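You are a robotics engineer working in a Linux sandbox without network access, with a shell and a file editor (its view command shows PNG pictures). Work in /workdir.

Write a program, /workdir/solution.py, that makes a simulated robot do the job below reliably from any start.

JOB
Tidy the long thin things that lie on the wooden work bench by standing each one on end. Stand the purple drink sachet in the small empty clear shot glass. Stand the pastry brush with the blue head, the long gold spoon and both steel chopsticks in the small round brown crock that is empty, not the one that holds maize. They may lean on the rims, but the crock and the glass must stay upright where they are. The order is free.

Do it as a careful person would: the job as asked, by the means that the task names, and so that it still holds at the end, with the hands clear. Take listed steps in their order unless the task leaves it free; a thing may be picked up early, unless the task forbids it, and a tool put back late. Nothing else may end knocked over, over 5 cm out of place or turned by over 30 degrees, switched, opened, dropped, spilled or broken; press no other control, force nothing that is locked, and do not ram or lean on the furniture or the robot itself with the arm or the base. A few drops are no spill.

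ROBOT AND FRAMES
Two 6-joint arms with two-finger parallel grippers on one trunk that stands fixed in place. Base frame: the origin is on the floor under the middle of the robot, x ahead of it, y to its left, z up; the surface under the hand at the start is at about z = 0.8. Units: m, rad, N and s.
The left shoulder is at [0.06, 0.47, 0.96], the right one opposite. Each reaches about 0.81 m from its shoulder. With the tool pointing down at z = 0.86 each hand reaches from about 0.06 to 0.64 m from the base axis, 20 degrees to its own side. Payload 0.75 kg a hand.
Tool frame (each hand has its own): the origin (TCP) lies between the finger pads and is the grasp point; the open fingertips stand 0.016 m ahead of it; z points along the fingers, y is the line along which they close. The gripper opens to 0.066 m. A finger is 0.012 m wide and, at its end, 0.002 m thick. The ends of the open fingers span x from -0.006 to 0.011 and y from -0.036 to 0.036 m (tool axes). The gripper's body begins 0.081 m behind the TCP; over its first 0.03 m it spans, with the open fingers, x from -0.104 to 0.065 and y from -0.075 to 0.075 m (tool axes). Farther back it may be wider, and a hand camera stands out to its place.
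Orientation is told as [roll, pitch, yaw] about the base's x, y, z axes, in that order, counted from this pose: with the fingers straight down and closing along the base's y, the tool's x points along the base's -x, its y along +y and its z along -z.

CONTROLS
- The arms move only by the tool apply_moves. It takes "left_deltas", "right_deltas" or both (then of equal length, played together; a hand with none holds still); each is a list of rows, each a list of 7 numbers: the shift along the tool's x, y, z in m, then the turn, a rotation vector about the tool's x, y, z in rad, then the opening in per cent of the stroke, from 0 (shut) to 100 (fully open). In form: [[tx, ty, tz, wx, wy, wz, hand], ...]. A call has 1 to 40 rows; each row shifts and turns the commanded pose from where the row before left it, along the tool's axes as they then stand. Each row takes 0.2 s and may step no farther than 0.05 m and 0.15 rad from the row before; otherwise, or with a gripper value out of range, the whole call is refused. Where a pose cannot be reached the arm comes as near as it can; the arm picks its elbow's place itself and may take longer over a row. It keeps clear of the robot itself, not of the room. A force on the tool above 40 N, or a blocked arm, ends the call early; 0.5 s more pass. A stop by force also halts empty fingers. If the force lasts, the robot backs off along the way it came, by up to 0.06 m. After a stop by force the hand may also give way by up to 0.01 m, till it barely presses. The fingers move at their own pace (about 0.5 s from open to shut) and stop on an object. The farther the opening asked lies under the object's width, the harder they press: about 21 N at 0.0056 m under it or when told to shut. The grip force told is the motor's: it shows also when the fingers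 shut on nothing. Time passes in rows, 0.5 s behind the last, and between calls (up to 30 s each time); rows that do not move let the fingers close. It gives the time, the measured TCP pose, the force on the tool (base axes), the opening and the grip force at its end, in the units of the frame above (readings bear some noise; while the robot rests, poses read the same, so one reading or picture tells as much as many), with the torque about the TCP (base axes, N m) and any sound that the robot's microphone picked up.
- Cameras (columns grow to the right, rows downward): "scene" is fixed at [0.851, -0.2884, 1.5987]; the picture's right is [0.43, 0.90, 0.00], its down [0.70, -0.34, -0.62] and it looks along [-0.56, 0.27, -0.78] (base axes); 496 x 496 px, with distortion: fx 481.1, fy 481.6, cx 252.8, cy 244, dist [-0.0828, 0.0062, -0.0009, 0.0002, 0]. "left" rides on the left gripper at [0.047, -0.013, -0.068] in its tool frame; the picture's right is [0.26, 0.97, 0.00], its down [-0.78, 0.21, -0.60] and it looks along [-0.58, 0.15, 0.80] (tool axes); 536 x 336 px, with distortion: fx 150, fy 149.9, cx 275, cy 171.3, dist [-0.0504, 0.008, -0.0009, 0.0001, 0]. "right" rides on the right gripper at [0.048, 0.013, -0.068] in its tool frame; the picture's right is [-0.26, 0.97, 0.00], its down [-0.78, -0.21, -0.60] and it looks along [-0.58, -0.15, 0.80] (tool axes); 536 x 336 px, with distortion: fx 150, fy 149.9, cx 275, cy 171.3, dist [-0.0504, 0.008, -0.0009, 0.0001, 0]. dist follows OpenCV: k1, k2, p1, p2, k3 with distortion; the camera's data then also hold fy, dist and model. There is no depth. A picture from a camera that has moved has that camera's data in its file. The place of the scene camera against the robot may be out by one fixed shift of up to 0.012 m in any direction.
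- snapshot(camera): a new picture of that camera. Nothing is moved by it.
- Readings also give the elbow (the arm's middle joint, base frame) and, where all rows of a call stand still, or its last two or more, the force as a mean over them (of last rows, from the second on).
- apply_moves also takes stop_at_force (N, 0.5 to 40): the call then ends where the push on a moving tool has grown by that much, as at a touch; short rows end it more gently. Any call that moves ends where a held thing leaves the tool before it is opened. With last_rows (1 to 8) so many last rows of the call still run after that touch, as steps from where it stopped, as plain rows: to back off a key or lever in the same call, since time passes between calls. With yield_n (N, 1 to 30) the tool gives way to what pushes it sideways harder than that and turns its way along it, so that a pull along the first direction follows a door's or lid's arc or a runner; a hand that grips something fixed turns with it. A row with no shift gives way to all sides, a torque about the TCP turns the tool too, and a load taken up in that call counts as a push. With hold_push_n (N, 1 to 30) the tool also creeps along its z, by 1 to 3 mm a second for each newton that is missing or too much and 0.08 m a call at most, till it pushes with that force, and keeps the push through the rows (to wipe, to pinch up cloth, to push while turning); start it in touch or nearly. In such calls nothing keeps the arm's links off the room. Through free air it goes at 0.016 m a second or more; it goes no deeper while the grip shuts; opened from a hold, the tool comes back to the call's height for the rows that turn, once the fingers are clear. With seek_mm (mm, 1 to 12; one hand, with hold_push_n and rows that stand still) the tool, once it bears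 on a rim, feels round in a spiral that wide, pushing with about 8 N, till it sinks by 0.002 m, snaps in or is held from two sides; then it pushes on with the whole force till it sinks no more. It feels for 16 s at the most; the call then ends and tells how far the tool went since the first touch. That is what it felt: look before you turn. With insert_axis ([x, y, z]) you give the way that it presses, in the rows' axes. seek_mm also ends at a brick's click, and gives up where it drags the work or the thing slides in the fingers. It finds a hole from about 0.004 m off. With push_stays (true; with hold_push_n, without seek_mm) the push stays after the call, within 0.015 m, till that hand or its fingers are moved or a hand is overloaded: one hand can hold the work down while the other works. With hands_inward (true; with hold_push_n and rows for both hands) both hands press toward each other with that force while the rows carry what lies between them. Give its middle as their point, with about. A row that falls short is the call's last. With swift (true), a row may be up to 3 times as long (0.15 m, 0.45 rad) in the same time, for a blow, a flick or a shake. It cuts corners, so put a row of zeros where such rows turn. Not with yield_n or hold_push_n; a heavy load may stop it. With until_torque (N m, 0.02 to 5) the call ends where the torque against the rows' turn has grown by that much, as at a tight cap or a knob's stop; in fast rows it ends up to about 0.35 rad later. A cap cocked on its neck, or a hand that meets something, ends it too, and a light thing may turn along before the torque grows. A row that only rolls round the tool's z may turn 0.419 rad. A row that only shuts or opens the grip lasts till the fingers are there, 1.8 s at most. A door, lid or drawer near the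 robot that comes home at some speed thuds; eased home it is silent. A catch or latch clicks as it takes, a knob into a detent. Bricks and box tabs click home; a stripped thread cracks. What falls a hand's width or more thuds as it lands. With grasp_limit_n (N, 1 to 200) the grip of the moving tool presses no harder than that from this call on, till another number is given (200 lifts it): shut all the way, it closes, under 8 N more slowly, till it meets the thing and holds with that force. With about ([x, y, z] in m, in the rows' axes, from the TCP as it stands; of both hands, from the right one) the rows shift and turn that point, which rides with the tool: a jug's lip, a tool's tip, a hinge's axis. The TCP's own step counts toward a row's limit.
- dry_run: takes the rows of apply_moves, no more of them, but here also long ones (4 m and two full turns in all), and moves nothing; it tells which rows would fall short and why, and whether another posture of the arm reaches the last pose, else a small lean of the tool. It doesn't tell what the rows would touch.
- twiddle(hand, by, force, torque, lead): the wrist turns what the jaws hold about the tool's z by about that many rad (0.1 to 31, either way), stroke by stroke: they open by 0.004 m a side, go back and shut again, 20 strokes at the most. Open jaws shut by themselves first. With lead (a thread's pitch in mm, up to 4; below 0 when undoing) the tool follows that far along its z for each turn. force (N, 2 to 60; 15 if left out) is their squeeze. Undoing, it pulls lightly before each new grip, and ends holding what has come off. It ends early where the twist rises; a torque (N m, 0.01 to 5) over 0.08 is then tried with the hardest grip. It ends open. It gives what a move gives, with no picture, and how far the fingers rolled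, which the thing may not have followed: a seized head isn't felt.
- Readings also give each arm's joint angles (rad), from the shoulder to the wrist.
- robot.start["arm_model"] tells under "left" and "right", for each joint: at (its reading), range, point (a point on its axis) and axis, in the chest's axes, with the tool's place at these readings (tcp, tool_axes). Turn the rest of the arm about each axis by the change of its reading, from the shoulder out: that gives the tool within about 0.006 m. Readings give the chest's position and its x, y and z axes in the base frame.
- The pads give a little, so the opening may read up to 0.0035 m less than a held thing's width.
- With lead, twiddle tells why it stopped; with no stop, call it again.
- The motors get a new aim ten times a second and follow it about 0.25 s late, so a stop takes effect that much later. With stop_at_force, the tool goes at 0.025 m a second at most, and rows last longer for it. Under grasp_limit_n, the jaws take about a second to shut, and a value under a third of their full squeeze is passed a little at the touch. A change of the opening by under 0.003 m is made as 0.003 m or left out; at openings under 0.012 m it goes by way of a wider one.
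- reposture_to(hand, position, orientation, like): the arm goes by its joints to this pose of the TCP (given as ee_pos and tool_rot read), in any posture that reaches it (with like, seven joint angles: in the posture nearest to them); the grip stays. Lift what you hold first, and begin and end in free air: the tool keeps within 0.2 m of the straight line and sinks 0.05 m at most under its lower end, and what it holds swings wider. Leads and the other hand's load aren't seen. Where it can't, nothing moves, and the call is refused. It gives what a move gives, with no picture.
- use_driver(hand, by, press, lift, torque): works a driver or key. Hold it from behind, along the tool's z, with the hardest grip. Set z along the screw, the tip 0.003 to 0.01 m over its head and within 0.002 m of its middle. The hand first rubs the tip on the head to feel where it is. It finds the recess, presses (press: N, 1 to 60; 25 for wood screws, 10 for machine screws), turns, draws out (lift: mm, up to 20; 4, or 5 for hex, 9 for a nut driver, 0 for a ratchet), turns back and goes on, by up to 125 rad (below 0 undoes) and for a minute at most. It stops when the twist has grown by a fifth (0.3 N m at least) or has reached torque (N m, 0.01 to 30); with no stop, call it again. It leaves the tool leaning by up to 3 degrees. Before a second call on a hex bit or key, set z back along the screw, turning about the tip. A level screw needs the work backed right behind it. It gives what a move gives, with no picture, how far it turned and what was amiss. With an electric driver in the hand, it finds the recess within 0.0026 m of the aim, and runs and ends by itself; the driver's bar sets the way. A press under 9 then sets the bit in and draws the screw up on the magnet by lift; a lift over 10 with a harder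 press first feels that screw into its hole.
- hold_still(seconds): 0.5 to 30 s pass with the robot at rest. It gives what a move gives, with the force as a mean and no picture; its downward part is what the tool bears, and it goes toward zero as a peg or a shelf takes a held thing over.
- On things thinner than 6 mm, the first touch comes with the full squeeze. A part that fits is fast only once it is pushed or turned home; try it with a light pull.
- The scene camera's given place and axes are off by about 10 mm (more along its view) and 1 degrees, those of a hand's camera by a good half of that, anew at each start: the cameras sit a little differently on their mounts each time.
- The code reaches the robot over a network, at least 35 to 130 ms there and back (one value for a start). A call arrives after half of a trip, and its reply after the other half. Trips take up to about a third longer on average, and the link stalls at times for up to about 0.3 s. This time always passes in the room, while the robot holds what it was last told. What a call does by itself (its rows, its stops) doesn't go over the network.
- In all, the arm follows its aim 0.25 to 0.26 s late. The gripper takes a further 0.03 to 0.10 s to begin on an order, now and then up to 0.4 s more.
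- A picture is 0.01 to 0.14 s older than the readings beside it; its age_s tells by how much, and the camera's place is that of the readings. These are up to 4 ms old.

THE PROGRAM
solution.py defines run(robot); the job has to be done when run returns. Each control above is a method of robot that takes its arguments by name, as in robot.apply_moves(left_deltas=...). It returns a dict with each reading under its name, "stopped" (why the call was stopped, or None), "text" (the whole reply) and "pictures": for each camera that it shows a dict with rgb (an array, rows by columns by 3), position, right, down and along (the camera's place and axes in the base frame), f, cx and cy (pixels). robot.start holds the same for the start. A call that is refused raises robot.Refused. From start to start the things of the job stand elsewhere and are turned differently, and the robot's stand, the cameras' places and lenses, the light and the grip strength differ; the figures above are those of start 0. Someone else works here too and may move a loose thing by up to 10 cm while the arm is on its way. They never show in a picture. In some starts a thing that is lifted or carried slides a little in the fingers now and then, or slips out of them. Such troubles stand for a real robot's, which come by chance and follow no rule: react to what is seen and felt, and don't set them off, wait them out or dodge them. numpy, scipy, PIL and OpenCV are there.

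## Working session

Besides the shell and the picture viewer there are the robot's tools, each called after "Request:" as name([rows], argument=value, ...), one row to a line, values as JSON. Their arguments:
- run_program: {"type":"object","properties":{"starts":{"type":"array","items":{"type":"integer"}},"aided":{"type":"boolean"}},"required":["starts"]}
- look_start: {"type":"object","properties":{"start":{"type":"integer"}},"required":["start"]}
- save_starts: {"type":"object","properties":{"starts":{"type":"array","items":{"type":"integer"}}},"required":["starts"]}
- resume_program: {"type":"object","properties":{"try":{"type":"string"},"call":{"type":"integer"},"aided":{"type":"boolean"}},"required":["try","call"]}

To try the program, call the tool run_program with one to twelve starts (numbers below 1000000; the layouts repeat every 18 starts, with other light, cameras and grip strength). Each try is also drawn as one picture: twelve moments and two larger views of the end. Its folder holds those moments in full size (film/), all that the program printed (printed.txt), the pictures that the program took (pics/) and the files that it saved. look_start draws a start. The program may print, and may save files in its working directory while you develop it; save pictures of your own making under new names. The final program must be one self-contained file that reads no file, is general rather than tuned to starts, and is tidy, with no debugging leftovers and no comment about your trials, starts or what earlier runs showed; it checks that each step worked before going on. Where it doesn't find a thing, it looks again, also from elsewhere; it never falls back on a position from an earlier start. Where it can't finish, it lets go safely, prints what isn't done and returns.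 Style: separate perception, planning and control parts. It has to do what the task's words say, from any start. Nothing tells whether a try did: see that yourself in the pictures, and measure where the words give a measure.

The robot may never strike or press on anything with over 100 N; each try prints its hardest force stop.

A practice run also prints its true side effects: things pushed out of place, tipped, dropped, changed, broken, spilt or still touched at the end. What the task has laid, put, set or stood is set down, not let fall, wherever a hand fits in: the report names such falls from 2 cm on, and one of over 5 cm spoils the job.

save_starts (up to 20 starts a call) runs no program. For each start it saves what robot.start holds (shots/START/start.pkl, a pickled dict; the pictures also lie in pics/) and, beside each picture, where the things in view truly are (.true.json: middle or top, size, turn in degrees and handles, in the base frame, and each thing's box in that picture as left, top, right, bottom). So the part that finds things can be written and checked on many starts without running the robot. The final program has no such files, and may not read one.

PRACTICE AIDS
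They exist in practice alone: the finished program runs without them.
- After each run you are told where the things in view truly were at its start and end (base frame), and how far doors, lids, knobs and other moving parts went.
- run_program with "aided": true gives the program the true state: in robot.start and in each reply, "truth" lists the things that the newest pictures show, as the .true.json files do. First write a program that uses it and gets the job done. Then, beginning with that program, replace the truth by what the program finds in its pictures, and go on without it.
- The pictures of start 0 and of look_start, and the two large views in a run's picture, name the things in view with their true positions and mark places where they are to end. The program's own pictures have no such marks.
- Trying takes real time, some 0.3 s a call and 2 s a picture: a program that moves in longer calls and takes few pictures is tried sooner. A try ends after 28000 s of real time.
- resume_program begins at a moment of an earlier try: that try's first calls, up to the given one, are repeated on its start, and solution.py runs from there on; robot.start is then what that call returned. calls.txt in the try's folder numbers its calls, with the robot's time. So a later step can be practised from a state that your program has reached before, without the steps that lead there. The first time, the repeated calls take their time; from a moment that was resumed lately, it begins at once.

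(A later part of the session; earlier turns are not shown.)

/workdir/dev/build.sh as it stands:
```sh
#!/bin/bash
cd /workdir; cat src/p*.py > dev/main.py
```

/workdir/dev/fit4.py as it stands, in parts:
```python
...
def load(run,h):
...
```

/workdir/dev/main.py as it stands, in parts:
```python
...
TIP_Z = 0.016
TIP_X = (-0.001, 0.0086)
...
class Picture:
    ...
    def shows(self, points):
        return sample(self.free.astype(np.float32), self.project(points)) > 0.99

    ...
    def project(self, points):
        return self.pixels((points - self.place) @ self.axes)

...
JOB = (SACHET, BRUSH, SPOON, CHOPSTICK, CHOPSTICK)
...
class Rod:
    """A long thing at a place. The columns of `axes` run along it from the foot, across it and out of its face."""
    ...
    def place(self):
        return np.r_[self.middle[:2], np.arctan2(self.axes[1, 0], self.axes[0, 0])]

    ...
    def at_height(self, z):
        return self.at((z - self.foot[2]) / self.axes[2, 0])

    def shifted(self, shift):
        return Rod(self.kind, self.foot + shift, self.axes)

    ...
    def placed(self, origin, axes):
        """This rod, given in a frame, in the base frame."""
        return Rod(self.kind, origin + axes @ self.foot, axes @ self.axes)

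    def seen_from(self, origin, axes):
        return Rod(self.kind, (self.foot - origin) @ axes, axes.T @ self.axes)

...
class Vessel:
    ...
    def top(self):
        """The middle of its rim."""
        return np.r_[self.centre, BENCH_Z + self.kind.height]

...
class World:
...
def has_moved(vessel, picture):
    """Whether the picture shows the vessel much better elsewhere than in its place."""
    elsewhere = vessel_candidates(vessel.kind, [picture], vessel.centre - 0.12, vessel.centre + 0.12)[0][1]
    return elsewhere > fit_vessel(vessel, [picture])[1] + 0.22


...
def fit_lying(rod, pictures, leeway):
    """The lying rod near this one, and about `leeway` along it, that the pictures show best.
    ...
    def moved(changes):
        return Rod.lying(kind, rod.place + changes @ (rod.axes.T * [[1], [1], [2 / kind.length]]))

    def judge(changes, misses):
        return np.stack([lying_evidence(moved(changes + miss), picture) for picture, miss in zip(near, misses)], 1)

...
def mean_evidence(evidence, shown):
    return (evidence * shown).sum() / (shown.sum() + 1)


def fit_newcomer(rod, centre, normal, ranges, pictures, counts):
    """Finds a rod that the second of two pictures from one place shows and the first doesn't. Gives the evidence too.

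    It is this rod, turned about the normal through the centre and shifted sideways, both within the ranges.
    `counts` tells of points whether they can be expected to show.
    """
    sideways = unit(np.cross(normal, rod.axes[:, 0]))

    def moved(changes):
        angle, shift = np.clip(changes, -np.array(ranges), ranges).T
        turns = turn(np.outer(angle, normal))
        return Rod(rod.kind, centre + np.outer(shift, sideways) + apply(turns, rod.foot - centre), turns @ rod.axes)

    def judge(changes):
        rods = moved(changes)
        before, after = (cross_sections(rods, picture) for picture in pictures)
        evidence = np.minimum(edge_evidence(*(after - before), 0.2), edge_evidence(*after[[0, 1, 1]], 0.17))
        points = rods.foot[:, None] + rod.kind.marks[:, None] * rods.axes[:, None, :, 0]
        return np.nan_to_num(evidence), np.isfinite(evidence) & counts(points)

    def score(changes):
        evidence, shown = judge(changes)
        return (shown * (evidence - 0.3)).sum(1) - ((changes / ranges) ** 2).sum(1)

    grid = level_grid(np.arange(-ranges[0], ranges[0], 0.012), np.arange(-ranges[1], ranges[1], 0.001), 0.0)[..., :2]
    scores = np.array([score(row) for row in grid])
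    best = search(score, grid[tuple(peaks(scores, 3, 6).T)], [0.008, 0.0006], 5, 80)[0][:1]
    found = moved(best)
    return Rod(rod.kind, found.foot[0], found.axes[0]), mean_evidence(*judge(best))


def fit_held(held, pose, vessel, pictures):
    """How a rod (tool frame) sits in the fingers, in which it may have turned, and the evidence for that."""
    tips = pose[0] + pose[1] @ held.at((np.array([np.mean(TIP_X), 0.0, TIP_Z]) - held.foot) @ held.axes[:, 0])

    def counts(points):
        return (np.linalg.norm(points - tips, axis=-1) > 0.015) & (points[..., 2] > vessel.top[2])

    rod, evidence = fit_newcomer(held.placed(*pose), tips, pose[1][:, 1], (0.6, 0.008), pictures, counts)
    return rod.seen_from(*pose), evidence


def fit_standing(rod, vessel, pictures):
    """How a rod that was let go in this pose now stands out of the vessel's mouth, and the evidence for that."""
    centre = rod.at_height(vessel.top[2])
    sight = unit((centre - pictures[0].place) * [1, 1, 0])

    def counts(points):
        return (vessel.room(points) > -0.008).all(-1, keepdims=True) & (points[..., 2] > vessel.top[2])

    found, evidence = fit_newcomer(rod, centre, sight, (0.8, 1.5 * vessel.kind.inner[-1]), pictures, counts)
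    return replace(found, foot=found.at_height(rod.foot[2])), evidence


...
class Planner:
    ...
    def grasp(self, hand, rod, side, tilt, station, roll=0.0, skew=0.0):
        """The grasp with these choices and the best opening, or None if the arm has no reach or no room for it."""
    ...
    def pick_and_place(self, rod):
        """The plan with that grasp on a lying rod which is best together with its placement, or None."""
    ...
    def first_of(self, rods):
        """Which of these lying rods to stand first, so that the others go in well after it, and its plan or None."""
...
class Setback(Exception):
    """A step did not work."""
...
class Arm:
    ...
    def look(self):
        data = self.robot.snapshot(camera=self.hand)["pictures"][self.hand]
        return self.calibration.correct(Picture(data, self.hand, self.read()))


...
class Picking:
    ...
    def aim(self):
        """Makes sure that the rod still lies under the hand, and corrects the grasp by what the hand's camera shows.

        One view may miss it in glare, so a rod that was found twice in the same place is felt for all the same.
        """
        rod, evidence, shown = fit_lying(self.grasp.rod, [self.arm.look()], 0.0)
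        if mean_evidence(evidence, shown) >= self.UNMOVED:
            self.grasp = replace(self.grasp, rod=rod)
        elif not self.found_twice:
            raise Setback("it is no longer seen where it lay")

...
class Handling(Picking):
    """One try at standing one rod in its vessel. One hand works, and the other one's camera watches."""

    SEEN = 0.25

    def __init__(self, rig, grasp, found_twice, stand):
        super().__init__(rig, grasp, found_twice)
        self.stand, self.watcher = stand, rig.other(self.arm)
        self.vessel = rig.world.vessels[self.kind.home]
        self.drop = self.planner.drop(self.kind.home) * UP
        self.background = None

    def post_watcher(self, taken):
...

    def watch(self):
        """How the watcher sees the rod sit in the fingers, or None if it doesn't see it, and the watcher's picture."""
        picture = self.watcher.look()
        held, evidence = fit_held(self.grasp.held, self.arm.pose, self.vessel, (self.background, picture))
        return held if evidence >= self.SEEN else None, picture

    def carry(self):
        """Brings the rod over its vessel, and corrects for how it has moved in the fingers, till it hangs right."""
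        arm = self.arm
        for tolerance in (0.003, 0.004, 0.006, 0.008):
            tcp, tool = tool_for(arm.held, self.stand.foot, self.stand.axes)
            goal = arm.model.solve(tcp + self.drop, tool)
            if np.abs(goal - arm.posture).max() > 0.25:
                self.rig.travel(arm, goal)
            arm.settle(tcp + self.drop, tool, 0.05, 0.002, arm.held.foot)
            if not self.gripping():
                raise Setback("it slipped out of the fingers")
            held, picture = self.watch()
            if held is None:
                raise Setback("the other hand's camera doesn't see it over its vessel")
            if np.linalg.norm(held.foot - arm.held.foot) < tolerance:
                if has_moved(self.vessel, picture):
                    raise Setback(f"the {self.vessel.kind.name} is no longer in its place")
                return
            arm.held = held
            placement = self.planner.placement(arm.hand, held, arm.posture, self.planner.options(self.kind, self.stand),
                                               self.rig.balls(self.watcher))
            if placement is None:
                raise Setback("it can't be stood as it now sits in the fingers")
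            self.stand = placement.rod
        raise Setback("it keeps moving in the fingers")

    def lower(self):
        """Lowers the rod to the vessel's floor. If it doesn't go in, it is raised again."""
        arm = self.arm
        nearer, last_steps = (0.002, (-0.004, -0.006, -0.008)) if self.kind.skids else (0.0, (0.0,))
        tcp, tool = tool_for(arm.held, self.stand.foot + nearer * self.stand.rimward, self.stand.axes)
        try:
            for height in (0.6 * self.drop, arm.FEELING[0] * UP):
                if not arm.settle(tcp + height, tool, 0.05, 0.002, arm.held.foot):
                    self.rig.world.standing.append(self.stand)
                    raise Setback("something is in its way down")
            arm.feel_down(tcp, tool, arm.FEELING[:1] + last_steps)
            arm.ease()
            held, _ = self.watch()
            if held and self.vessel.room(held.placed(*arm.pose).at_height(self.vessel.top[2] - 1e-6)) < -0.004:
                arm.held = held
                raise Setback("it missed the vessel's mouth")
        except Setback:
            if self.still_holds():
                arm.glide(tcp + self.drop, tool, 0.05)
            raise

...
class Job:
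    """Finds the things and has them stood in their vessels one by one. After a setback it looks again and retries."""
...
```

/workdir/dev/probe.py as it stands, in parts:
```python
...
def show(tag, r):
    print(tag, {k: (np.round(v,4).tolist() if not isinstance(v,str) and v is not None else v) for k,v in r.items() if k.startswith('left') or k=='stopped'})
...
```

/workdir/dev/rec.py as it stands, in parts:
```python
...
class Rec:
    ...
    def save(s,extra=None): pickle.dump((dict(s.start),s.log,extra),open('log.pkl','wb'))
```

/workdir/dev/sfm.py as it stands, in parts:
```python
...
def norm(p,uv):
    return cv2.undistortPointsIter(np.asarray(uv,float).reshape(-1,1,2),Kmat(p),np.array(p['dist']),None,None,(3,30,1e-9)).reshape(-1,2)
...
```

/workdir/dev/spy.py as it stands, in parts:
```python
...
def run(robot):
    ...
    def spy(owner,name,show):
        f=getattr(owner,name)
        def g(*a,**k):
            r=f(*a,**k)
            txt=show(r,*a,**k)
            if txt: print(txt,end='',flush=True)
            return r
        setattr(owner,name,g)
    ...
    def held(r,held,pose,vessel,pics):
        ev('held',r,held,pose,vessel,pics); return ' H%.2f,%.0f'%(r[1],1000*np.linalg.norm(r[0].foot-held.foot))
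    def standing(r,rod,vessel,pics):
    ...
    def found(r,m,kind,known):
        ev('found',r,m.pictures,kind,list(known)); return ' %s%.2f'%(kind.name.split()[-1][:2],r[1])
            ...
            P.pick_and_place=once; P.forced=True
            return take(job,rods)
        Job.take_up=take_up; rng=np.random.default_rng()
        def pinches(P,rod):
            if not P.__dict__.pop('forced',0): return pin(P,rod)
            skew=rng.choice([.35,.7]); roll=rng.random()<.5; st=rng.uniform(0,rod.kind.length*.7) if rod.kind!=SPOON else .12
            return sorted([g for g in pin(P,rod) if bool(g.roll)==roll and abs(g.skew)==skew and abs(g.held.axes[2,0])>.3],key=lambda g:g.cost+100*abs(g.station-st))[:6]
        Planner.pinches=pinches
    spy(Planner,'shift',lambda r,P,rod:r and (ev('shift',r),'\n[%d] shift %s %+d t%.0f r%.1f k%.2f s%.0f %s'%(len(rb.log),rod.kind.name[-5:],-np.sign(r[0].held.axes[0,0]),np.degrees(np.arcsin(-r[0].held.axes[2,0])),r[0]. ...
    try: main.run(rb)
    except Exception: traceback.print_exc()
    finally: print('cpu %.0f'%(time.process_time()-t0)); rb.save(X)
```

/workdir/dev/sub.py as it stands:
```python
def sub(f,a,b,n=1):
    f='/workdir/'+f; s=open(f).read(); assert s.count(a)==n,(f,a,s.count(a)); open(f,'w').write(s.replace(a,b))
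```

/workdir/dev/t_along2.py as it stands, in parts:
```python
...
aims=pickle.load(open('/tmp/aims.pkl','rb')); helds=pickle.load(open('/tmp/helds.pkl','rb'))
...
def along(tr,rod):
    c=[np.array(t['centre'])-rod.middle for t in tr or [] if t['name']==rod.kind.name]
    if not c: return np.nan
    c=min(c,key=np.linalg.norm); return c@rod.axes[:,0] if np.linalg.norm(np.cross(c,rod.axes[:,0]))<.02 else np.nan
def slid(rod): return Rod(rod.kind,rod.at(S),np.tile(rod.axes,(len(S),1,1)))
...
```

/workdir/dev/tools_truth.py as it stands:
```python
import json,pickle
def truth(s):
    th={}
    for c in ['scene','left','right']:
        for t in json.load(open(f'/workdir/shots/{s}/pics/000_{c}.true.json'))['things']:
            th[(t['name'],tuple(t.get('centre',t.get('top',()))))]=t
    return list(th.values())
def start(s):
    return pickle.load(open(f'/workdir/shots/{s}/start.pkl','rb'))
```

```bash
cd /workdir/dev && cat > t_along4.py <<'E'
from sets import *
R=pickle.load(open('/tmp/along.pkl','rb')); S=np.arange(-.112,.113,.004); K={k.name:k for k in JOB}
def st(e,w): return ''.join('%d'%min(9,10*x) if y>.25 else '.' for x,y in zip(e,w))
what=sys.argv[1]
for name in K:
    miss={}
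    for w,i,n,d,m,E,W in R:
        if w==what and n==name and d and abs(d)>=.04 and m>.3:
            sc=(W*(E-.2)).sum(1)
            if sc.max()-sc[np.abs(S)<.009].max()<1.2: miss.setdefault(i,[]).append(int(d*1000))
    print(name,len(miss)); c=0
    for w,i,n,d,m,E,W in R:
        if w==what and n==name and d is None and i in miss and c<7:
            c+=1; print(i,st(E[13][:15],W[13][:15])+'['+st(E[28],W[28])+']'+st(E[43][-15:],W[43][-15:]),miss[i])
E
python t_along4.py aim; python t_along4.py held
```

```text
drink sachet 12
0 000000000000001[5555554555555443444444434445555]2000000000000.. [40]
5 ...............[....555555555444444444444555555]000000000000000 [40]
17 000000000000005[5555545555554444344443334445679]00000.......... [40, -70]
32 ...............[.....76677767667665555555445446]100000000000000 [95]
47 000000000000002[5555454455555443344443434345556]5000000........ [-70, -95]
53 ...............[6555666666656566777777777776668]000000000000000 [95]
68 ...............[......6666666666555555545545445]300000000000000 [95]
pastry brush 24
1 ...............[............................33334567855888857777767]214100060000000 [-40]
7 000000000000010[56666666555555346788776777776467687887655454456656.]............... [-70, 95]
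12 ...............[...............566787665788878645676777667986675777]502413677676656 [40, -95]
13 ......000012335[......555552003334543443467864455665444445652578774]5451020........ [-40, 40, 70, 95]
18 ...............[.............................8798889999888876567766]656100400000001 [-40]
23 000000000000002[8776677788655537477766654454456588989888655555555..]............... [70]
28 ...............[......................77756778789898766765667556640]000000256455154 [-40, 95]
long spoon 9
8 000000000101012[411246754445377777667878777666444454445445577777.....]............... [-95]
29 420316651000231[02435577565354456665655564555555545665677626654326...]............... [40, 70]
34 552210000000000[04234676654435888897888988888888888888889888777876665]1300000........ [95]
43 ...............[..................03244200001344000000000345454444544]015300000011100 [70, 95]
49 000124363456520[44344564654333688978868769989888835589777886664444444]5000000........ [40]
86 000075454265654[34344555554333588888898689888888888889888877654554544]50000.......... [40]
96 000000000000000[00000245464345799999999999999999999999999999999998885]00000000000.... [95]
steel chopstick 30
3 ...............[..........................888778766666565566555655555446]800000000000000 [-40]
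4 000000000000000[11567766666655667655553235403567778877788888898857676666]000000000000... [95]
16 000000000000000[58888888899888888877776554444545555555444444444454544444]2000000........ [40, 70, 95]
20 ...............[.........................8889877876656656576566455565667]800000000000000 [-40]
21 000000000000000[08999999988989987888998988887778767778785777887766656666]600000000...... [40]
26 000000000000000[06999999999999979999999999999889999999999899887754565656]001000000...... [40]
30 042000000000000[3988888788888888887666654444344555555554456556545.......]............... [40, 70, 95]
drink sachet 31
0 ........0000035[678987899887768776666677.......]200000000000000 [40]
12 .........000049[9899999889998888899............]............... [40]
24 ........0000009[87777999967799989889666.......6]700000000000000 [40]
25 .........000008[77766678985669999989875.......7]830010000000000 [40]
36 .........000016[565666555657666666.......3365..]............... [40, -95]
37 .........000015[456666666656777777.......3245..]............... [40, 70, -95]
60 .........000017[777777777666554555536666.......]10............. [40, -70, -95]
pastry brush 36
2 ........0046667[7767777876655747873759179873589825780..............]............... [40, 70]
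14 .........000003[556556665655558979798873987765.....................]............... [40, 70, -95]
15 .........000035[666666886745549998895867727743.....................]............... [40, 70, 95]
27 .........201003[676566654533333666666666567888888888898............]............... [-40]
39 ..........00256[654565..........99798878988387887989924............]............... [40, 70]
40 .........005666[765555777666567598856889888588893689442............]............... [40]
51 ..........00005[656767686676334858967856879..........66557546666585]100000000000000 [70, -95, 95]
long spoon 28
4 .........000001[980026764630556567994798863355688788.................]............... [40, -95]
5 .........000000[982026787540648676556667677667676....................]............... [-95]
17 .........000000[9950378866001998888957776685.........................]............... [40, 70, 95]
29 ........0000003[994037877228888999999999998899.......................]............... [40, 70, 95]
30 .........101212[988107864017678999999999998899.......................]............... [40, 70, 95]
42 .........000000[09987500132018745566666676666667765566.......67655...]............... [-40, 40, -70, 70]
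43 ..........00000[00022787635432147667666677777666776556.......76665...]............... [-70, 70]
steel chopstick 52
7 .........111098[989999789999999999999367999999999999....................]............... [40, 70]
8 ..........10032[999998889999999999999899988999999999....................]............... [40, 70]
10 .........000000[797889998999846263677687887.............................]...000000000000 [40, -70, 70, -95, 95]
19 .........000009[967888899899988998898866553879999................0010120]0.............. [40, 70, 95]
20 .........330009[855999999999899898778872674198887.................024410]0.............. [40, 70, 95]
22 .........000000[000200000000000786688786880999885386664.......9999999788]0.............. [-40, -70]
32 ..........00057[78888899899888878888775466675001........................].......00000000 [40, 70, -95, 95]
```

```bash
cd /workdir/dev && cat > t_along5.py <<'E'
from t_along2 import *
O=np.arange(-20,21)*.01
def ga(i):
    run,n,tr,rod,p=aims[i]; a=along(tr,rod)
    if not abs(a)<.06: return None
    if abs(a)>.02: rod=rod.shifted(a*rod.axes[:,0]); a=0
    F=[fit_lying(rod.shifted(s*rod.axes[:,0]),[p],0.) for s in O]
    return 'aim',i,rod.kind.name,a,np.array([f[1] for f in F]),np.array([f[2] for f in F])
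if __name__=='__main__':
    with mp.Pool(2) as p: R=[r for r in p.map(ga,range(len(aims)),4) if r]
    pickle.dump(R,open('/tmp/along5.pkl','wb')); print(len(R))
E
time OMP_NUM_THREADS=1 python t_along5.py; cat > t_along6.py <<'E'
from sets import *
R=pickle.load(open('/tmp/along5.pkl','rb')); K={k.name:k for k in JOB}
for tag,f in (('w .25',lambda E,W:W*(E-.25)),('sq .25',lambda E,W:np.minimum(2.5*W,1)*(E-.25)),('cap',lambda E,W:np.minimum(2.5*W,1)*(np.minimum(E,.45)-.22)),('cap3',lambda E,W:np.minimum(2.5*W,1)*(np.minimum(E,.55)-.3))):
    for name in K:
        line='%-7s %-6s'%(tag,name[-6:])
        for d in (0,2,3,4,6,9):
            g=[]
            for w,i,n,a,E,W in R:
                if n!=name: continue
                sc=f(E,W).sum(1)
                for k in {20+d,20-d}:
                    if mean_evidence(E[k],W[k])<.3: continue
                    g.append(max(sc[k-10:k-1].max(),sc[k+2:k+11].max())-sc[k-1:k+2].max())
            if g: line+=' | %s n%d '%(d,len(g))+' '.join('%.1f'%x for x in np.percentile(g,[90,97,100] if not d else [0,3,10,50]))
        print(line)
E
python t_along6.py
```

```text
132
w .25   sachet | 0 n27 -0.9 -0.6 -0.6 | 2 n55 -2.0 -0.0 0.2 0.6 | 3 n55 0.3 0.6 1.0 1.3 | 4 n55 1.0 1.2 1.5 2.4 | 6 n36 2.1 2.1 2.5 3.9 | 9 n19 3.5 3.7 4.0 5.6
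w .25    brush | 0 n26 -0.1 0.2 0.7 | 2 n52 -1.6 -1.3 -0.5 0.7 | 3 n52 -0.7 0.0 0.3 2.2 | 4 n52 0.5 0.9 1.3 3.4 | 6 n51 3.2 3.4 3.9 5.6 | 9 n33 3.7 5.8 6.2 9.1
w .25    spoon | 0 n26 -0.8 -0.1 -0.0 | 2 n52 -0.6 -0.5 -0.2 0.6 | 3 n52 0.0 0.5 1.0 2.2 | 4 n51 1.7 1.9 2.3 4.4 | 6 n51 1.0 3.5 4.2 7.6 | 9 n43 1.0 6.7 7.3 11.6
w .25   pstick | 0 n51 -0.3 -0.2 0.1 | 2 n102 -0.8 -0.4 -0.1 0.8 | 3 n102 -0.1 0.3 0.5 1.8 | 4 n102 0.7 0.9 1.0 2.9 | 6 n100 1.6 1.8 1.9 4.9 | 9 n97 2.2 2.9 3.6 7.6
sq .25  sachet | 0 n27 -1.1 -0.8 -0.8 | 2 n55 -2.5 -0.1 0.2 0.8 | 3 n55 0.4 0.8 1.2 1.6 | 4 n55 1.2 1.4 1.8 3.0 | 6 n36 2.6 2.6 3.1 4.9 | 9 n19 4.3 4.5 4.8 6.8
sq .25   brush | 0 n26 -0.1 0.2 0.9 | 2 n52 -1.9 -1.6 -0.9 0.9 | 3 n52 -0.9 0.0 0.4 2.8 | 4 n52 0.6 1.0 1.6 4.2 | 6 n51 3.9 4.3 4.8 6.9 | 9 n33 3.5 7.3 7.7 11.0
sq .25   spoon | 0 n26 -1.0 -0.1 0.1 | 2 n52 -0.9 -0.9 -0.3 0.7 | 3 n52 -0.1 0.6 1.3 2.9 | 4 n51 2.1 2.3 2.9 5.7 | 6 n51 1.2 3.8 5.3 10.1 | 9 n43 1.3 8.1 9.2 15.3
sq .25  pstick | 0 n51 -0.4 -0.3 0.2 | 2 n102 -1.1 -0.5 -0.2 1.1 | 3 n102 -0.2 0.3 0.6 2.3 | 4 n102 1.0 1.2 1.3 3.7 | 6 n100 2.0 2.3 2.5 6.4 | 9 n97 3.1 4.0 4.7 10.5
cap     sachet | 0 n27 -0.9 -0.7 -0.6 | 2 n55 -1.5 0.1 0.3 0.7 | 3 n55 0.4 0.7 1.0 1.3 | 4 n55 0.8 1.3 1.6 2.3 | 6 n36 2.5 2.6 2.7 3.0 | 9 n19 4.1 4.1 4.3 4.6
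cap      brush | 0 n26 -0.0 0.4 0.6 | 2 n52 -1.1 -0.9 -0.3 0.5 | 3 n52 -0.6 -0.1 0.2 1.5 | 4 n52 0.1 0.5 0.9 2.1 | 6 n51 1.5 2.3 2.6 3.8 | 9 n33 2.9 4.0 4.1 4.8
cap      spoon | 0 n26 -0.8 -0.2 -0.0 | 2 n52 -1.0 -0.6 -0.0 0.8 | 3 n52 0.0 0.4 1.1 2.3 | 4 n51 1.1 1.4 1.9 3.9 | 6 n51 1.7 2.1 2.8 6.5 | 9 n43 2.0 4.2 4.8 9.2
cap     pstick | 0 n51 -0.6 -0.4 -0.1 | 2 n102 -0.6 -0.1 0.1 0.7 | 3 n102 0.1 0.5 0.6 1.2 | 4 n102 0.5 1.0 1.1 2.0 | 6 n100 1.5 1.9 2.2 3.4 | 9 n97 2.7 3.4 3.9 5.3
cap3    sachet | 0 n27 -0.9 -0.8 -0.6 | 2 n55 -1.5 0.0 0.3 0.8 | 3 n55 0.2 0.7 1.0 1.8 | 4 n55 0.7 1.1 1.4 2.6 | 6 n36 2.1 2.3 2.4 3.5 | 9 n19 3.3 3.5 3.7 4.6
cap3     brush | 0 n26 -0.3 0.3 0.5 | 2 n52 -1.1 -0.8 -0.2 0.6 | 3 n52 -0.5 0.1 0.5 1.7 | 4 n52 0.7 0.8 1.4 2.5 | 6 n51 2.3 2.6 2.9 4.5 | 9 n33 4.0 4.0 4.3 5.7
cap3     spoon | 0 n26 -0.8 -0.4 -0.1 | 2 n52 -0.8 -0.7 0.1 0.7 | 3 n52 0.1 0.5 1.0 2.6 | 4 n51 1.3 1.6 1.8 4.7 | 6 n51 0.6 2.4 3.0 7.8 | 9 n43 0.6 4.4 5.0 10.6
cap3    pstick | 0 n51 -0.9 -0.5 -0.3 | 2 n102 -0.8 -0.1 0.1 0.7 | 3 n102 0.3 0.7 0.9 1.5 | 4 n102 0.3 1.3 1.5 2.5 | 6 n100 1.0 2.5 2.9 4.1 | 9 n97 3.1 3.9 4.9 6.1
real	0m47.755s
user	1m28.644s
sys	0m0.792s
```

```bash
cd /workdir/dev && cat > t_along7.py <<'E'
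from t_along2 import *
O=np.arange(-20,21)*.01
main.mean_evidence=lambda e,s:(e[0],s[0])
def gh(i):
    run,n,tr,held,pose,v,pics=helds[i]; a=along(tr,held.placed(*pose))
    if not abs(a)<.02 or held.placed(*pose).foot[2]<v.top[2]: return None
    F=[fit_held(held.shifted(s*held.axes[:,0]),pose,v,pics)[1] for s in O]
    st=(np.array([np.mean(TIP_X),0,TIP_Z])-held.foot)@held.axes[:,0]
    return st,i,held.kind.name,a,np.array([f[0] for f in F]),np.array([f[1] for f in F])
if __name__=='__main__':
    with mp.Pool(2) as p: R=[r for r in p.map(gh,range(len(helds)),4) if r]
    pickle.dump(R,open('/tmp/along7.pkl','wb')); print(len(R))
E
time OMP_NUM_THREADS=1 python t_along7.py; cat > t_along8.py <<'E'
from sets import *
R=pickle.load(open('/tmp/along7.pkl','rb')); K={k.name:k for k in JOB}
for tag,f in (('.25',lambda E,W:W*(E-.25)),('.35',lambda E,W:W*(E-.35)),('.45',lambda E,W:W*(E-.45))):
    for name in K:
        line='%-4s %-6s'%(tag,name[-6:])
        for d in (0,3,4,6,9,-3,-5):
            g=[]
            for st,i,n,a,E,W in R:
                if n!=name or not 0<st-d/100<K[n].length: continue
                sc=f(E,W).sum(1); k=20-d
                if mean_evidence(E[k],W[k])<.25: continue
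                g.append(max(sc[k-6:k-2].max(),sc[k+3:k+11].max())-sc[k-1:k+2].max())
            if g: line+=' | %s n%d '%(d,len(g))+' '.join('%.1f'%x for x in np.percentile(g,[90,97,100] if not d else [0,10,50]))
        print(line)
E
python t_along8.py
```

```text
177
.25  sachet | 0 n35 -0.5 -0.5 -0.4 | 3 n35 -0.4 0.2 0.9 | 4 n35 0.4 0.5 1.2 | 6 n35 0.7 1.0 2.2 | 9 n23 3.2 3.7 6.5 | -3 n12 1.3 1.6 2.7
.25   brush | 0 n36 1.2 1.8 1.8 | 3 n36 -2.1 -0.7 0.5 | 4 n36 -1.6 -0.9 0.9 | 6 n36 -0.9 -0.3 1.1 | 9 n36 -0.8 -0.1 2.1 | -3 n20 0.4 1.6 3.5 | -5 n15 3.0 3.7 6.2
.25   spoon | 0 n43 -1.0 0.1 0.2 | 3 n38 -0.7 0.5 2.3 | 4 n38 -0.1 1.1 2.8 | 6 n38 0.4 1.3 3.4 | 9 n37 0.4 1.7 3.8 | -3 n28 0.3 1.0 3.7 | -5 n15 2.0 2.4 6.2
.25  pstick | 0 n63 0.2 0.9 3.5 | 3 n63 -1.3 -0.1 0.3 | 4 n63 -0.3 0.0 0.7 | 6 n63 -0.1 0.1 0.7 | 9 n63 -0.8 0.2 1.5 | -3 n41 -0.6 2.2 3.9 | -5 n31 -2.1 5.5 7.0
.35  sachet | 0 n35 -0.9 -0.8 -0.7 | 3 n35 0.1 0.7 1.2 | 4 n35 0.7 0.9 1.6 | 6 n35 1.0 1.3 2.4 | 9 n23 2.9 3.2 5.9 | -3 n12 0.8 1.0 2.1
.35   brush | 0 n36 0.9 1.2 1.4 | 3 n36 -1.9 -0.6 0.9 | 4 n36 -1.2 -0.8 1.3 | 6 n36 -0.8 -0.1 1.5 | 9 n36 -0.7 0.1 2.0 | -3 n20 -0.3 1.1 2.9 | -5 n15 2.0 2.7 4.9
.35   spoon | 0 n43 -0.1 1.2 1.7 | 3 n38 -0.8 0.8 2.9 | 4 n38 0.2 1.6 3.4 | 6 n38 0.9 1.6 3.6 | 9 n37 0.8 2.3 4.0 | -3 n28 -0.3 0.4 3.2 | -5 n15 0.1 1.0 4.9
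.35  pstick | 0 n63 0.0 0.6 4.6 | 3 n63 -0.6 0.0 0.8 | 4 n63 0.0 0.3 1.1 | 6 n63 -0.2 0.2 1.1 | 9 n63 -1.6 0.3 2.0 | -3 n41 -0.6 2.0 3.2 | -5 n31 -1.6 4.0 5.8
.45  sachet | 0 n35 -0.9 -0.4 -0.4 | 3 n35 0.6 1.0 1.5 | 4 n35 1.0 1.2 1.9 | 6 n35 1.3 1.5 2.5 | 9 n23 2.4 2.6 5.3 | -3 n12 0.3 0.4 1.6
.45   brush | 0 n36 0.8 1.0 1.4 | 3 n36 -1.7 -0.5 1.3 | 4 n36 -1.0 -0.3 1.9 | 6 n36 -0.7 0.4 2.0 | 9 n36 -0.6 0.6 2.1 | -3 n20 -1.0 0.4 2.1 | -5 n15 1.4 1.6 3.2
.45   spoon | 0 n43 1.2 2.6 3.1 | 3 n38 -0.2 1.2 3.3 | 4 n38 0.0 2.2 3.8 | 6 n38 0.0 2.1 4.0 | 9 n37 1.6 2.8 4.3 | -3 n28 -0.1 0.2 2.7 | -5 n15 -0.4 0.3 3.9
.45  pstick | 0 n63 0.0 1.0 5.7 | 3 n63 0.0 0.1 1.2 | 4 n63 0.0 0.6 1.6 | 6 n63 -0.6 0.5 1.7 | 9 n63 -1.3 0.5 2.0 | -3 n41 -1.1 1.5 2.5 | -5 n31 -1.1 2.5 4.7
real	7m27.496s
user	14m5.316s
sys	0m1.013s
```

```bash
cd /workdir/dev && cat > t_along9.py <<'E'
from sets import *
R=pickle.load(open('/tmp/along7.pkl','rb')); K={k.name:k for k in JOB}
for n_ in (8,10):
  for name in K:
    t=[((E[20]*W[20])[:n_].sum()/max(W[20][:n_].sum(),1e-6),W[20][:n_].sum(),i) for st,i,n,a,E,W in R if n==name and mean_evidence(E[20],W[20])>.25]
    f=[E[k][:n_].mean() for st,i,n,a,E,W in R if n==name for k in(15,14,12) if mean_evidence(E[k],W[k])>.25]
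    print(n_,name[-6:],'true',[('%.2f'%a,int(b),i) for a,b,i in sorted(t)[:5]],'absent',np.percentile(f,[50,75,90,97,100]))
E
python t_along9.py
```

```text
8 sachet true [('0.56', 8, 73), ('0.57', 8, 203), ('0.57', 8, 109), ('0.58', 8, 275), ('0.59', 8, 108)] absent [0.004 0.013 0.03  0.136 0.289]
8  brush true [('0.42', 8, 181), ('0.42', 8, 170), ('0.46', 8, 112), ('0.47', 4, 88), ('0.48', 8, 169)] absent [0.048 0.094 0.158 0.239 0.365]
8  spoon true [('0.00', 5, 281), ('0.20', 8, 195), ('0.24', 8, 283), ('0.26', 8, 280), ('0.26', 8, 97)] absent [0.046 0.092 0.168 0.215 0.315]
8 pstick true [('0.01', 8, 288), ('0.04', 8, 22), ('0.43', 8, 131), ('0.60', 8, 142), ('0.61', 8, 162)] absent [0.059 0.13  0.225 0.323 0.665]
10 sachet true [('0.56', 10, 203), ('0.57', 10, 73), ('0.58', 10, 108), ('0.58', 10, 109), ('0.59', 10, 275)] absent [0.005 0.014 0.03  0.11  0.231]
10  brush true [('0.45', 10, 181), ('0.45', 10, 170), ('0.45', 10, 112), ('0.47', 4, 88), ('0.49', 10, 169)] absent [0.058 0.113 0.183 0.314 0.422]
10  spoon true [('0.00', 5, 281), ('0.22', 10, 280), ('0.23', 10, 283), ('0.26', 10, 282), ('0.32', 10, 91)] absent [0.052 0.103 0.167 0.205 0.354]
10 pstick true [('0.03', 10, 22), ('0.08', 10, 288), ('0.46', 10, 131), ('0.57', 10, 142), ('0.60', 10, 162)] absent [0.066 0.13  0.219 0.347 0.671]
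```

```bash
cd /workdir/dev && ls ../runs/039_start710/pics/*.png | sed -n 23,27p; cat > t_along10.py <<'E'
from t_along2 import *
from PIL import ImageDraw
im=Image.new('RGB',(804*2,504*2))
for j,i in enumerate((281,288,22)):
    run,n,tr,held,pose,v,pics=helds[i]; h,m=fit_held(held,pose,v,pics); r=h.placed(*pose); p=pics[1]
    a=Image.fromarray(p.rgb).resize((804,504),Image.BICUBIC); d=ImageDraw.Draw(a); d.text((4,4),'%s %d %.2f d%.2f'%(run,n,m,np.linalg.norm(p.place-v.top)),fill='red')
    for x,y in (p.project(r.at(np.array([0,r.kind.length])))+.5)*1.5: d.ellipse((x-5,y-5,x+5,y+5),outline='lime')
    im.paste(a,(804*(j%2),504*(j//2)))
f=sorted(glob.glob('../runs/039_start710/pics/*.png'))[23]; im.paste(Image.open(f).resize((804,504)),(804,504)); im.save('/tmp/a.png')
E
python t_along10.py
```

```text
../runs/039_start710/pics/055_left.png
../runs/039_start710/pics/061_right.png
../runs/039_start710/pics/076_right.png
../runs/039_start710/pics/078_right.png
../runs/039_start710/pics/081_right.png
```

View /tmp/a.png

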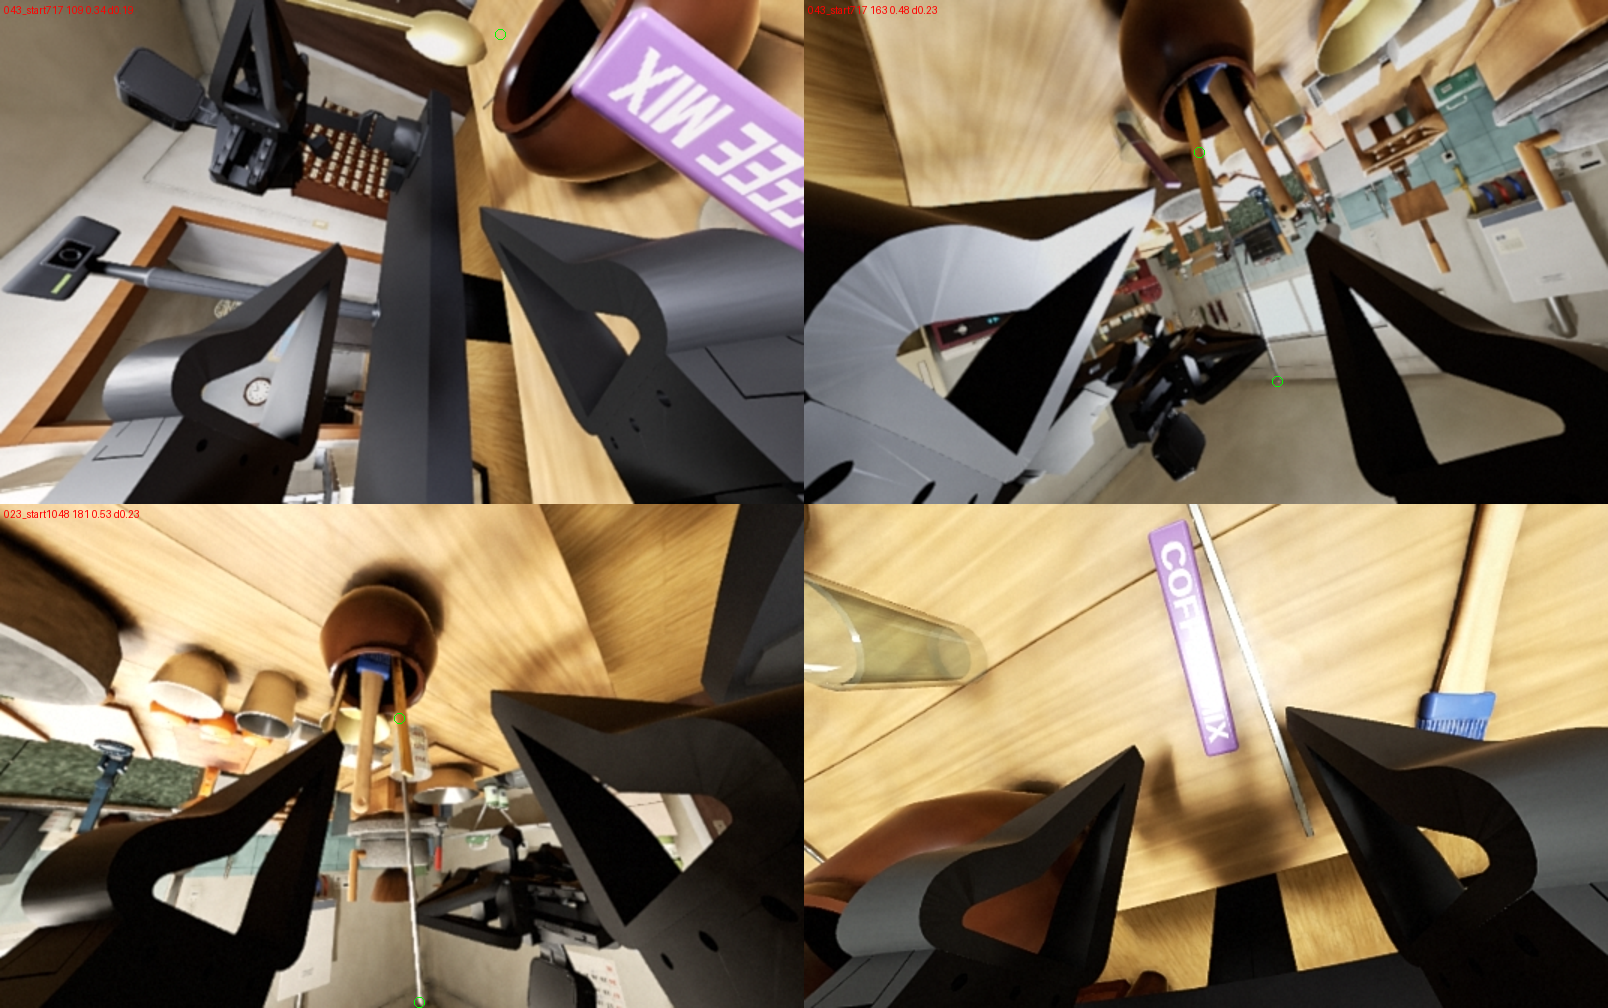

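```bash
cd /workdir && cat > /tmp/e.py <<'E'
import sys; sys.path.insert(0,'dev')
from sub import sub
sub('src/p4_see.py','''def fit_newcomer(rod, centre, normal, ranges, pictures, counts):
    """Finds a rod that the second of two pictures from one place shows and the first doesn't. Gives the evidence too.

    It is this rod, turned about the normal through the centre and shifted sideways, both within the ranges.
    `counts` tells of points whether they can be expected to show.
    """''','''def has_slid(rod, picture):
    """Whether the picture shows a lying rod better somewhere else along its own line than in its place."""
    shifts = np.linspace(-0.1, 0.1, 21)
    fits = [fit_lying(rod.shifted(shift * rod.axes[:, 0]), [picture], 0.0) for shift in shifts]
    return abs(shifts[np.argmax([shown @ (evidence - 0.25) for _, evidence, shown in fits])]) > 0.015


def fit_newcomer(rod, centre, normal, ranges, pictures, counts):
    """Finds a rod that the second of two pictures from one place shows and the first doesn't.

    It is this rod, turned about the normal through the centre and shifted sideways, both within the ranges.
    With it come the evidence at each of its marks and whether each can be expected to show, which `counts` tells.
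    """''')
sub('src/p4_see.py','''    found = moved(best)
    return Rod(rod.kind, found.foot[0], found.axes[0]), mean_evidence(*judge(best))''','''    found, (evidence, shown) = moved(best), judge(best)
    return Rod(rod.kind, found.foot[0], found.axes[0]), evidence[0], shown[0]''')
sub('src/p4_see.py','''    """How a rod (tool frame) sits in the fingers, in which it may have turned, and the evidence for that."""''','''    """How a rod (tool frame) has turned in the fingers, the evidence for that, and the evidence for its foot alone."""''')
sub('src/p4_see.py','''    rod, evidence = fit_newcomer(held.placed(*pose), tips, pose[1][:, 1], (0.6, 0.008), pictures, counts)
    return rod.seen_from(*pose), evidence''','''    rod, evidence, shown = fit_newcomer(held.placed(*pose), tips, pose[1][:, 1], (0.6, 0.008), pictures, counts)
    foot = held.kind.marks < 0.04
    return rod.seen_from(*pose), mean_evidence(evidence, shown), mean_evidence(evidence[foot], shown[foot])''')
sub('src/p4_see.py','''    found, evidence = fit_newcomer(rod, centre, sight, (0.8, 1.5 * vessel.kind.inner[-1]), pictures, counts)
    return replace(found, foot=found.at_height(rod.foot[2])), evidence''','''    found, evidence, shown = fit_newcomer(rod, centre, sight, (0.8, 1.5 * vessel.kind.inner[-1]), pictures, counts)
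    return replace(found, foot=found.at_height(rod.foot[2])), mean_evidence(evidence, shown)''')
sub('src/p7_job.py','''        rod, evidence, shown = fit_lying(self.grasp.rod, [self.arm.look()], 0.0)
        if mean_evidence(evidence, shown) >= self.UNMOVED:
            self.grasp = replace(self.grasp, rod=rod)
        elif not self.found_twice:
            raise Setback("it is no longer seen where it lay")''','''        picture = self.arm.look()
        rod, evidence, shown = fit_lying(self.grasp.rod, [picture], 0.0)
        seen = mean_evidence(evidence, shown) >= self.UNMOVED
        if not self.found_twice and (not seen or has_slid(self.grasp.rod, picture)):
            raise Setback("it is no longer seen where it lay")
        if seen:
            self.grasp = replace(self.grasp, rod=rod)''')
sub('src/p7_job.py','''    SEEN = 0.25
''','''    SEEN, FOOT_SEEN = 0.25, 0.17
''')
sub('src/p7_job.py','''    def watch(self):
        """How the watcher sees the rod sit in the fingers, or None if it doesn't see it, and the watcher's picture."""
        picture = self.watcher.look()
        held, evidence = fit_held(self.grasp.held, self.arm.pose, self.vessel, (self.background, picture))
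        return held if evidence >= self.SEEN else None, picture
''','''    def watch(self, picture):
        """How the watcher's picture shows the rod in the fingers (None if it doesn't), and whether its foot shows."""
        held, evidence, at_foot = fit_held(self.grasp.held, self.arm.pose, self.vessel, (self.background, picture))
        return held if evidence >= self.SEEN else None, at_foot >= self.FOOT_SEEN
''')
sub('src/p7_job.py','''            held, picture = self.watch()
            if held is None:
                raise Setback("the other hand's camera doesn't see it over its vessel")
''','''            picture = self.watcher.look()
            held, foot_shows = self.watch(picture)
            if held is None:
                raise Setback("the other hand's camera doesn't see it over its vessel")
''')
sub('src/p7_job.py','''                if has_moved(self.vessel, picture):''','''                if not foot_shows:
                    raise Setback("its foot isn't seen just over the vessel")
                if has_moved(self.vessel, picture):''')
sub('src/p7_job.py','''            held, _ = self.watch()''','''            held, _ = self.watch(self.watcher.look())''')
sub('dev/spy.py',"""return ' H%.2f,%.0f'%(r[1],1000""","""return ' H%.2f/%.2f,%.0f'%(r[1],r[2],1000""")
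sub('dev/spy.py',"""    spy(Planner,'shift',""","""    if opts.get('slide'):
        # pretends that each rod was moved along its length: before the aiming picture, or after it
        rng=np.random.default_rng(); seen=set(); take2=Job.take_up; slid=main.has_slid; blind=[False]
        def take_up2(job,rods):
            blind[0]=False
            if rods[0].kind not in seen:
                seen.add(rods[0].kind); P=job.rig.planner; rod,plan=P.first_of(rods); d=rng.uniform(.035,.075); old=rod.foot
                rod.foot=old-d*plan.grasp.rod.axes[:,0]; rods=[rod]
                if P.pick_and_place(rod) is None: rod.foot=old
                else: blind[0]=rng.random()<.6; print('\\nSLIDE %s %.0f %s'%(rod.kind.name[-5:],1000*d,'late' if blind[0] else 'early'),end='')
            return take2(job,rods)
        Job.take_up=take_up2; main.has_slid=lambda *a:not blind[0] and slid(*a)
    spy(Planner,'shift',""")
E
python /tmp/e.py && sh dev/build.sh && awk 'length>120' dev/main.py; for s in 803 809; do sed -n 45,240p runs/045_start$s/calls.txt | awk '{printf "%s%s ", $1,substr($4,1,1)} END{print ""}' | sed 's/[0-9]*a //g'; ls runs/045_start$s/pics/*.png | sed -n '24,$p' | xargs -n1 basename | sed 's/.png//;s/_left/l/;s/_right/r/' | tr '\n' ' '; echo; done
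```

```text
48s 56s 60s 65s 68s 72s 79s 82s 84s 89s 92s 96s 99s 101s 103s 106s 113s 117s 119s 124s 127s 131s 137s 140s 147s 150s 154s 161s 169s 189s 191s 193s 195s 197s 199s 202s 210s 214s 220s 223s 226s 228s 230s 233s 235s 237s 
061r 070l 076l 081l 085l 090r 098l 102l 104l 109l 113l 118l 122l 124l 126l 130l 137r 142r 144r 150r 153r 158r 165l 168l 176l 179l 184l 191r 201r 222l 225l 227l 229l 231l 233l 237l 245r 249r 256r 259r 262l 264l 266l 270r 272r 274r 
48s 54s 57s 62s 65s 69s 75s 79s 81s 83s 85s 98s 100s 102s 105s 107s 109s 112s 122s 124s 126s 129s 136s 141s 147s 150s 154s 160s 164s 169s 172s 176s 182s 187s 193s 196s 200s 207s 210s 217s 220s 223s 226s 228s 230s 232s 234s 237s 239s 
062r 069l 073l 078l 082l 087r 094l 099l 101l 103l 105l 121l 123l 125l 129r 131r 133r 137r 148r 150r 152r 156r 163l 169l 175l 178l 183l 189r 194r 199r 202r 207l 213r 219r 225r 228r 233r 240l 244l 251l 254l 257l 261l 263l 265l 267l 269l 273r 275r 277r 
```

```bash
cd /workdir && python - <<'E'
from PIL import Image,ImageDraw
names=[(809,'099_left'),(809,'101_left'),(809,'103_left'),(809,'105_left'),(809,'137_right'),(809,'156_right'),(809,'228_right'),(809,'251_left'),(809,'254_left'),(803,'191_right'),(803,'201_right'),(803,'259_right')]
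im=Image.new('RGB',(536*3,336*4))
for i,(s,n) in enumerate(names):
    a=Image.open(f'runs/045_start{s}/pics/{n}.png').convert('RGB'); ImageDraw.Draw(a).text((4,4),f'{s} {n}',fill='red'); im.paste(a,(536*(i%3),336*(i//3)))
im.save('/tmp/a.png')
E
```

```text
(no output)
```

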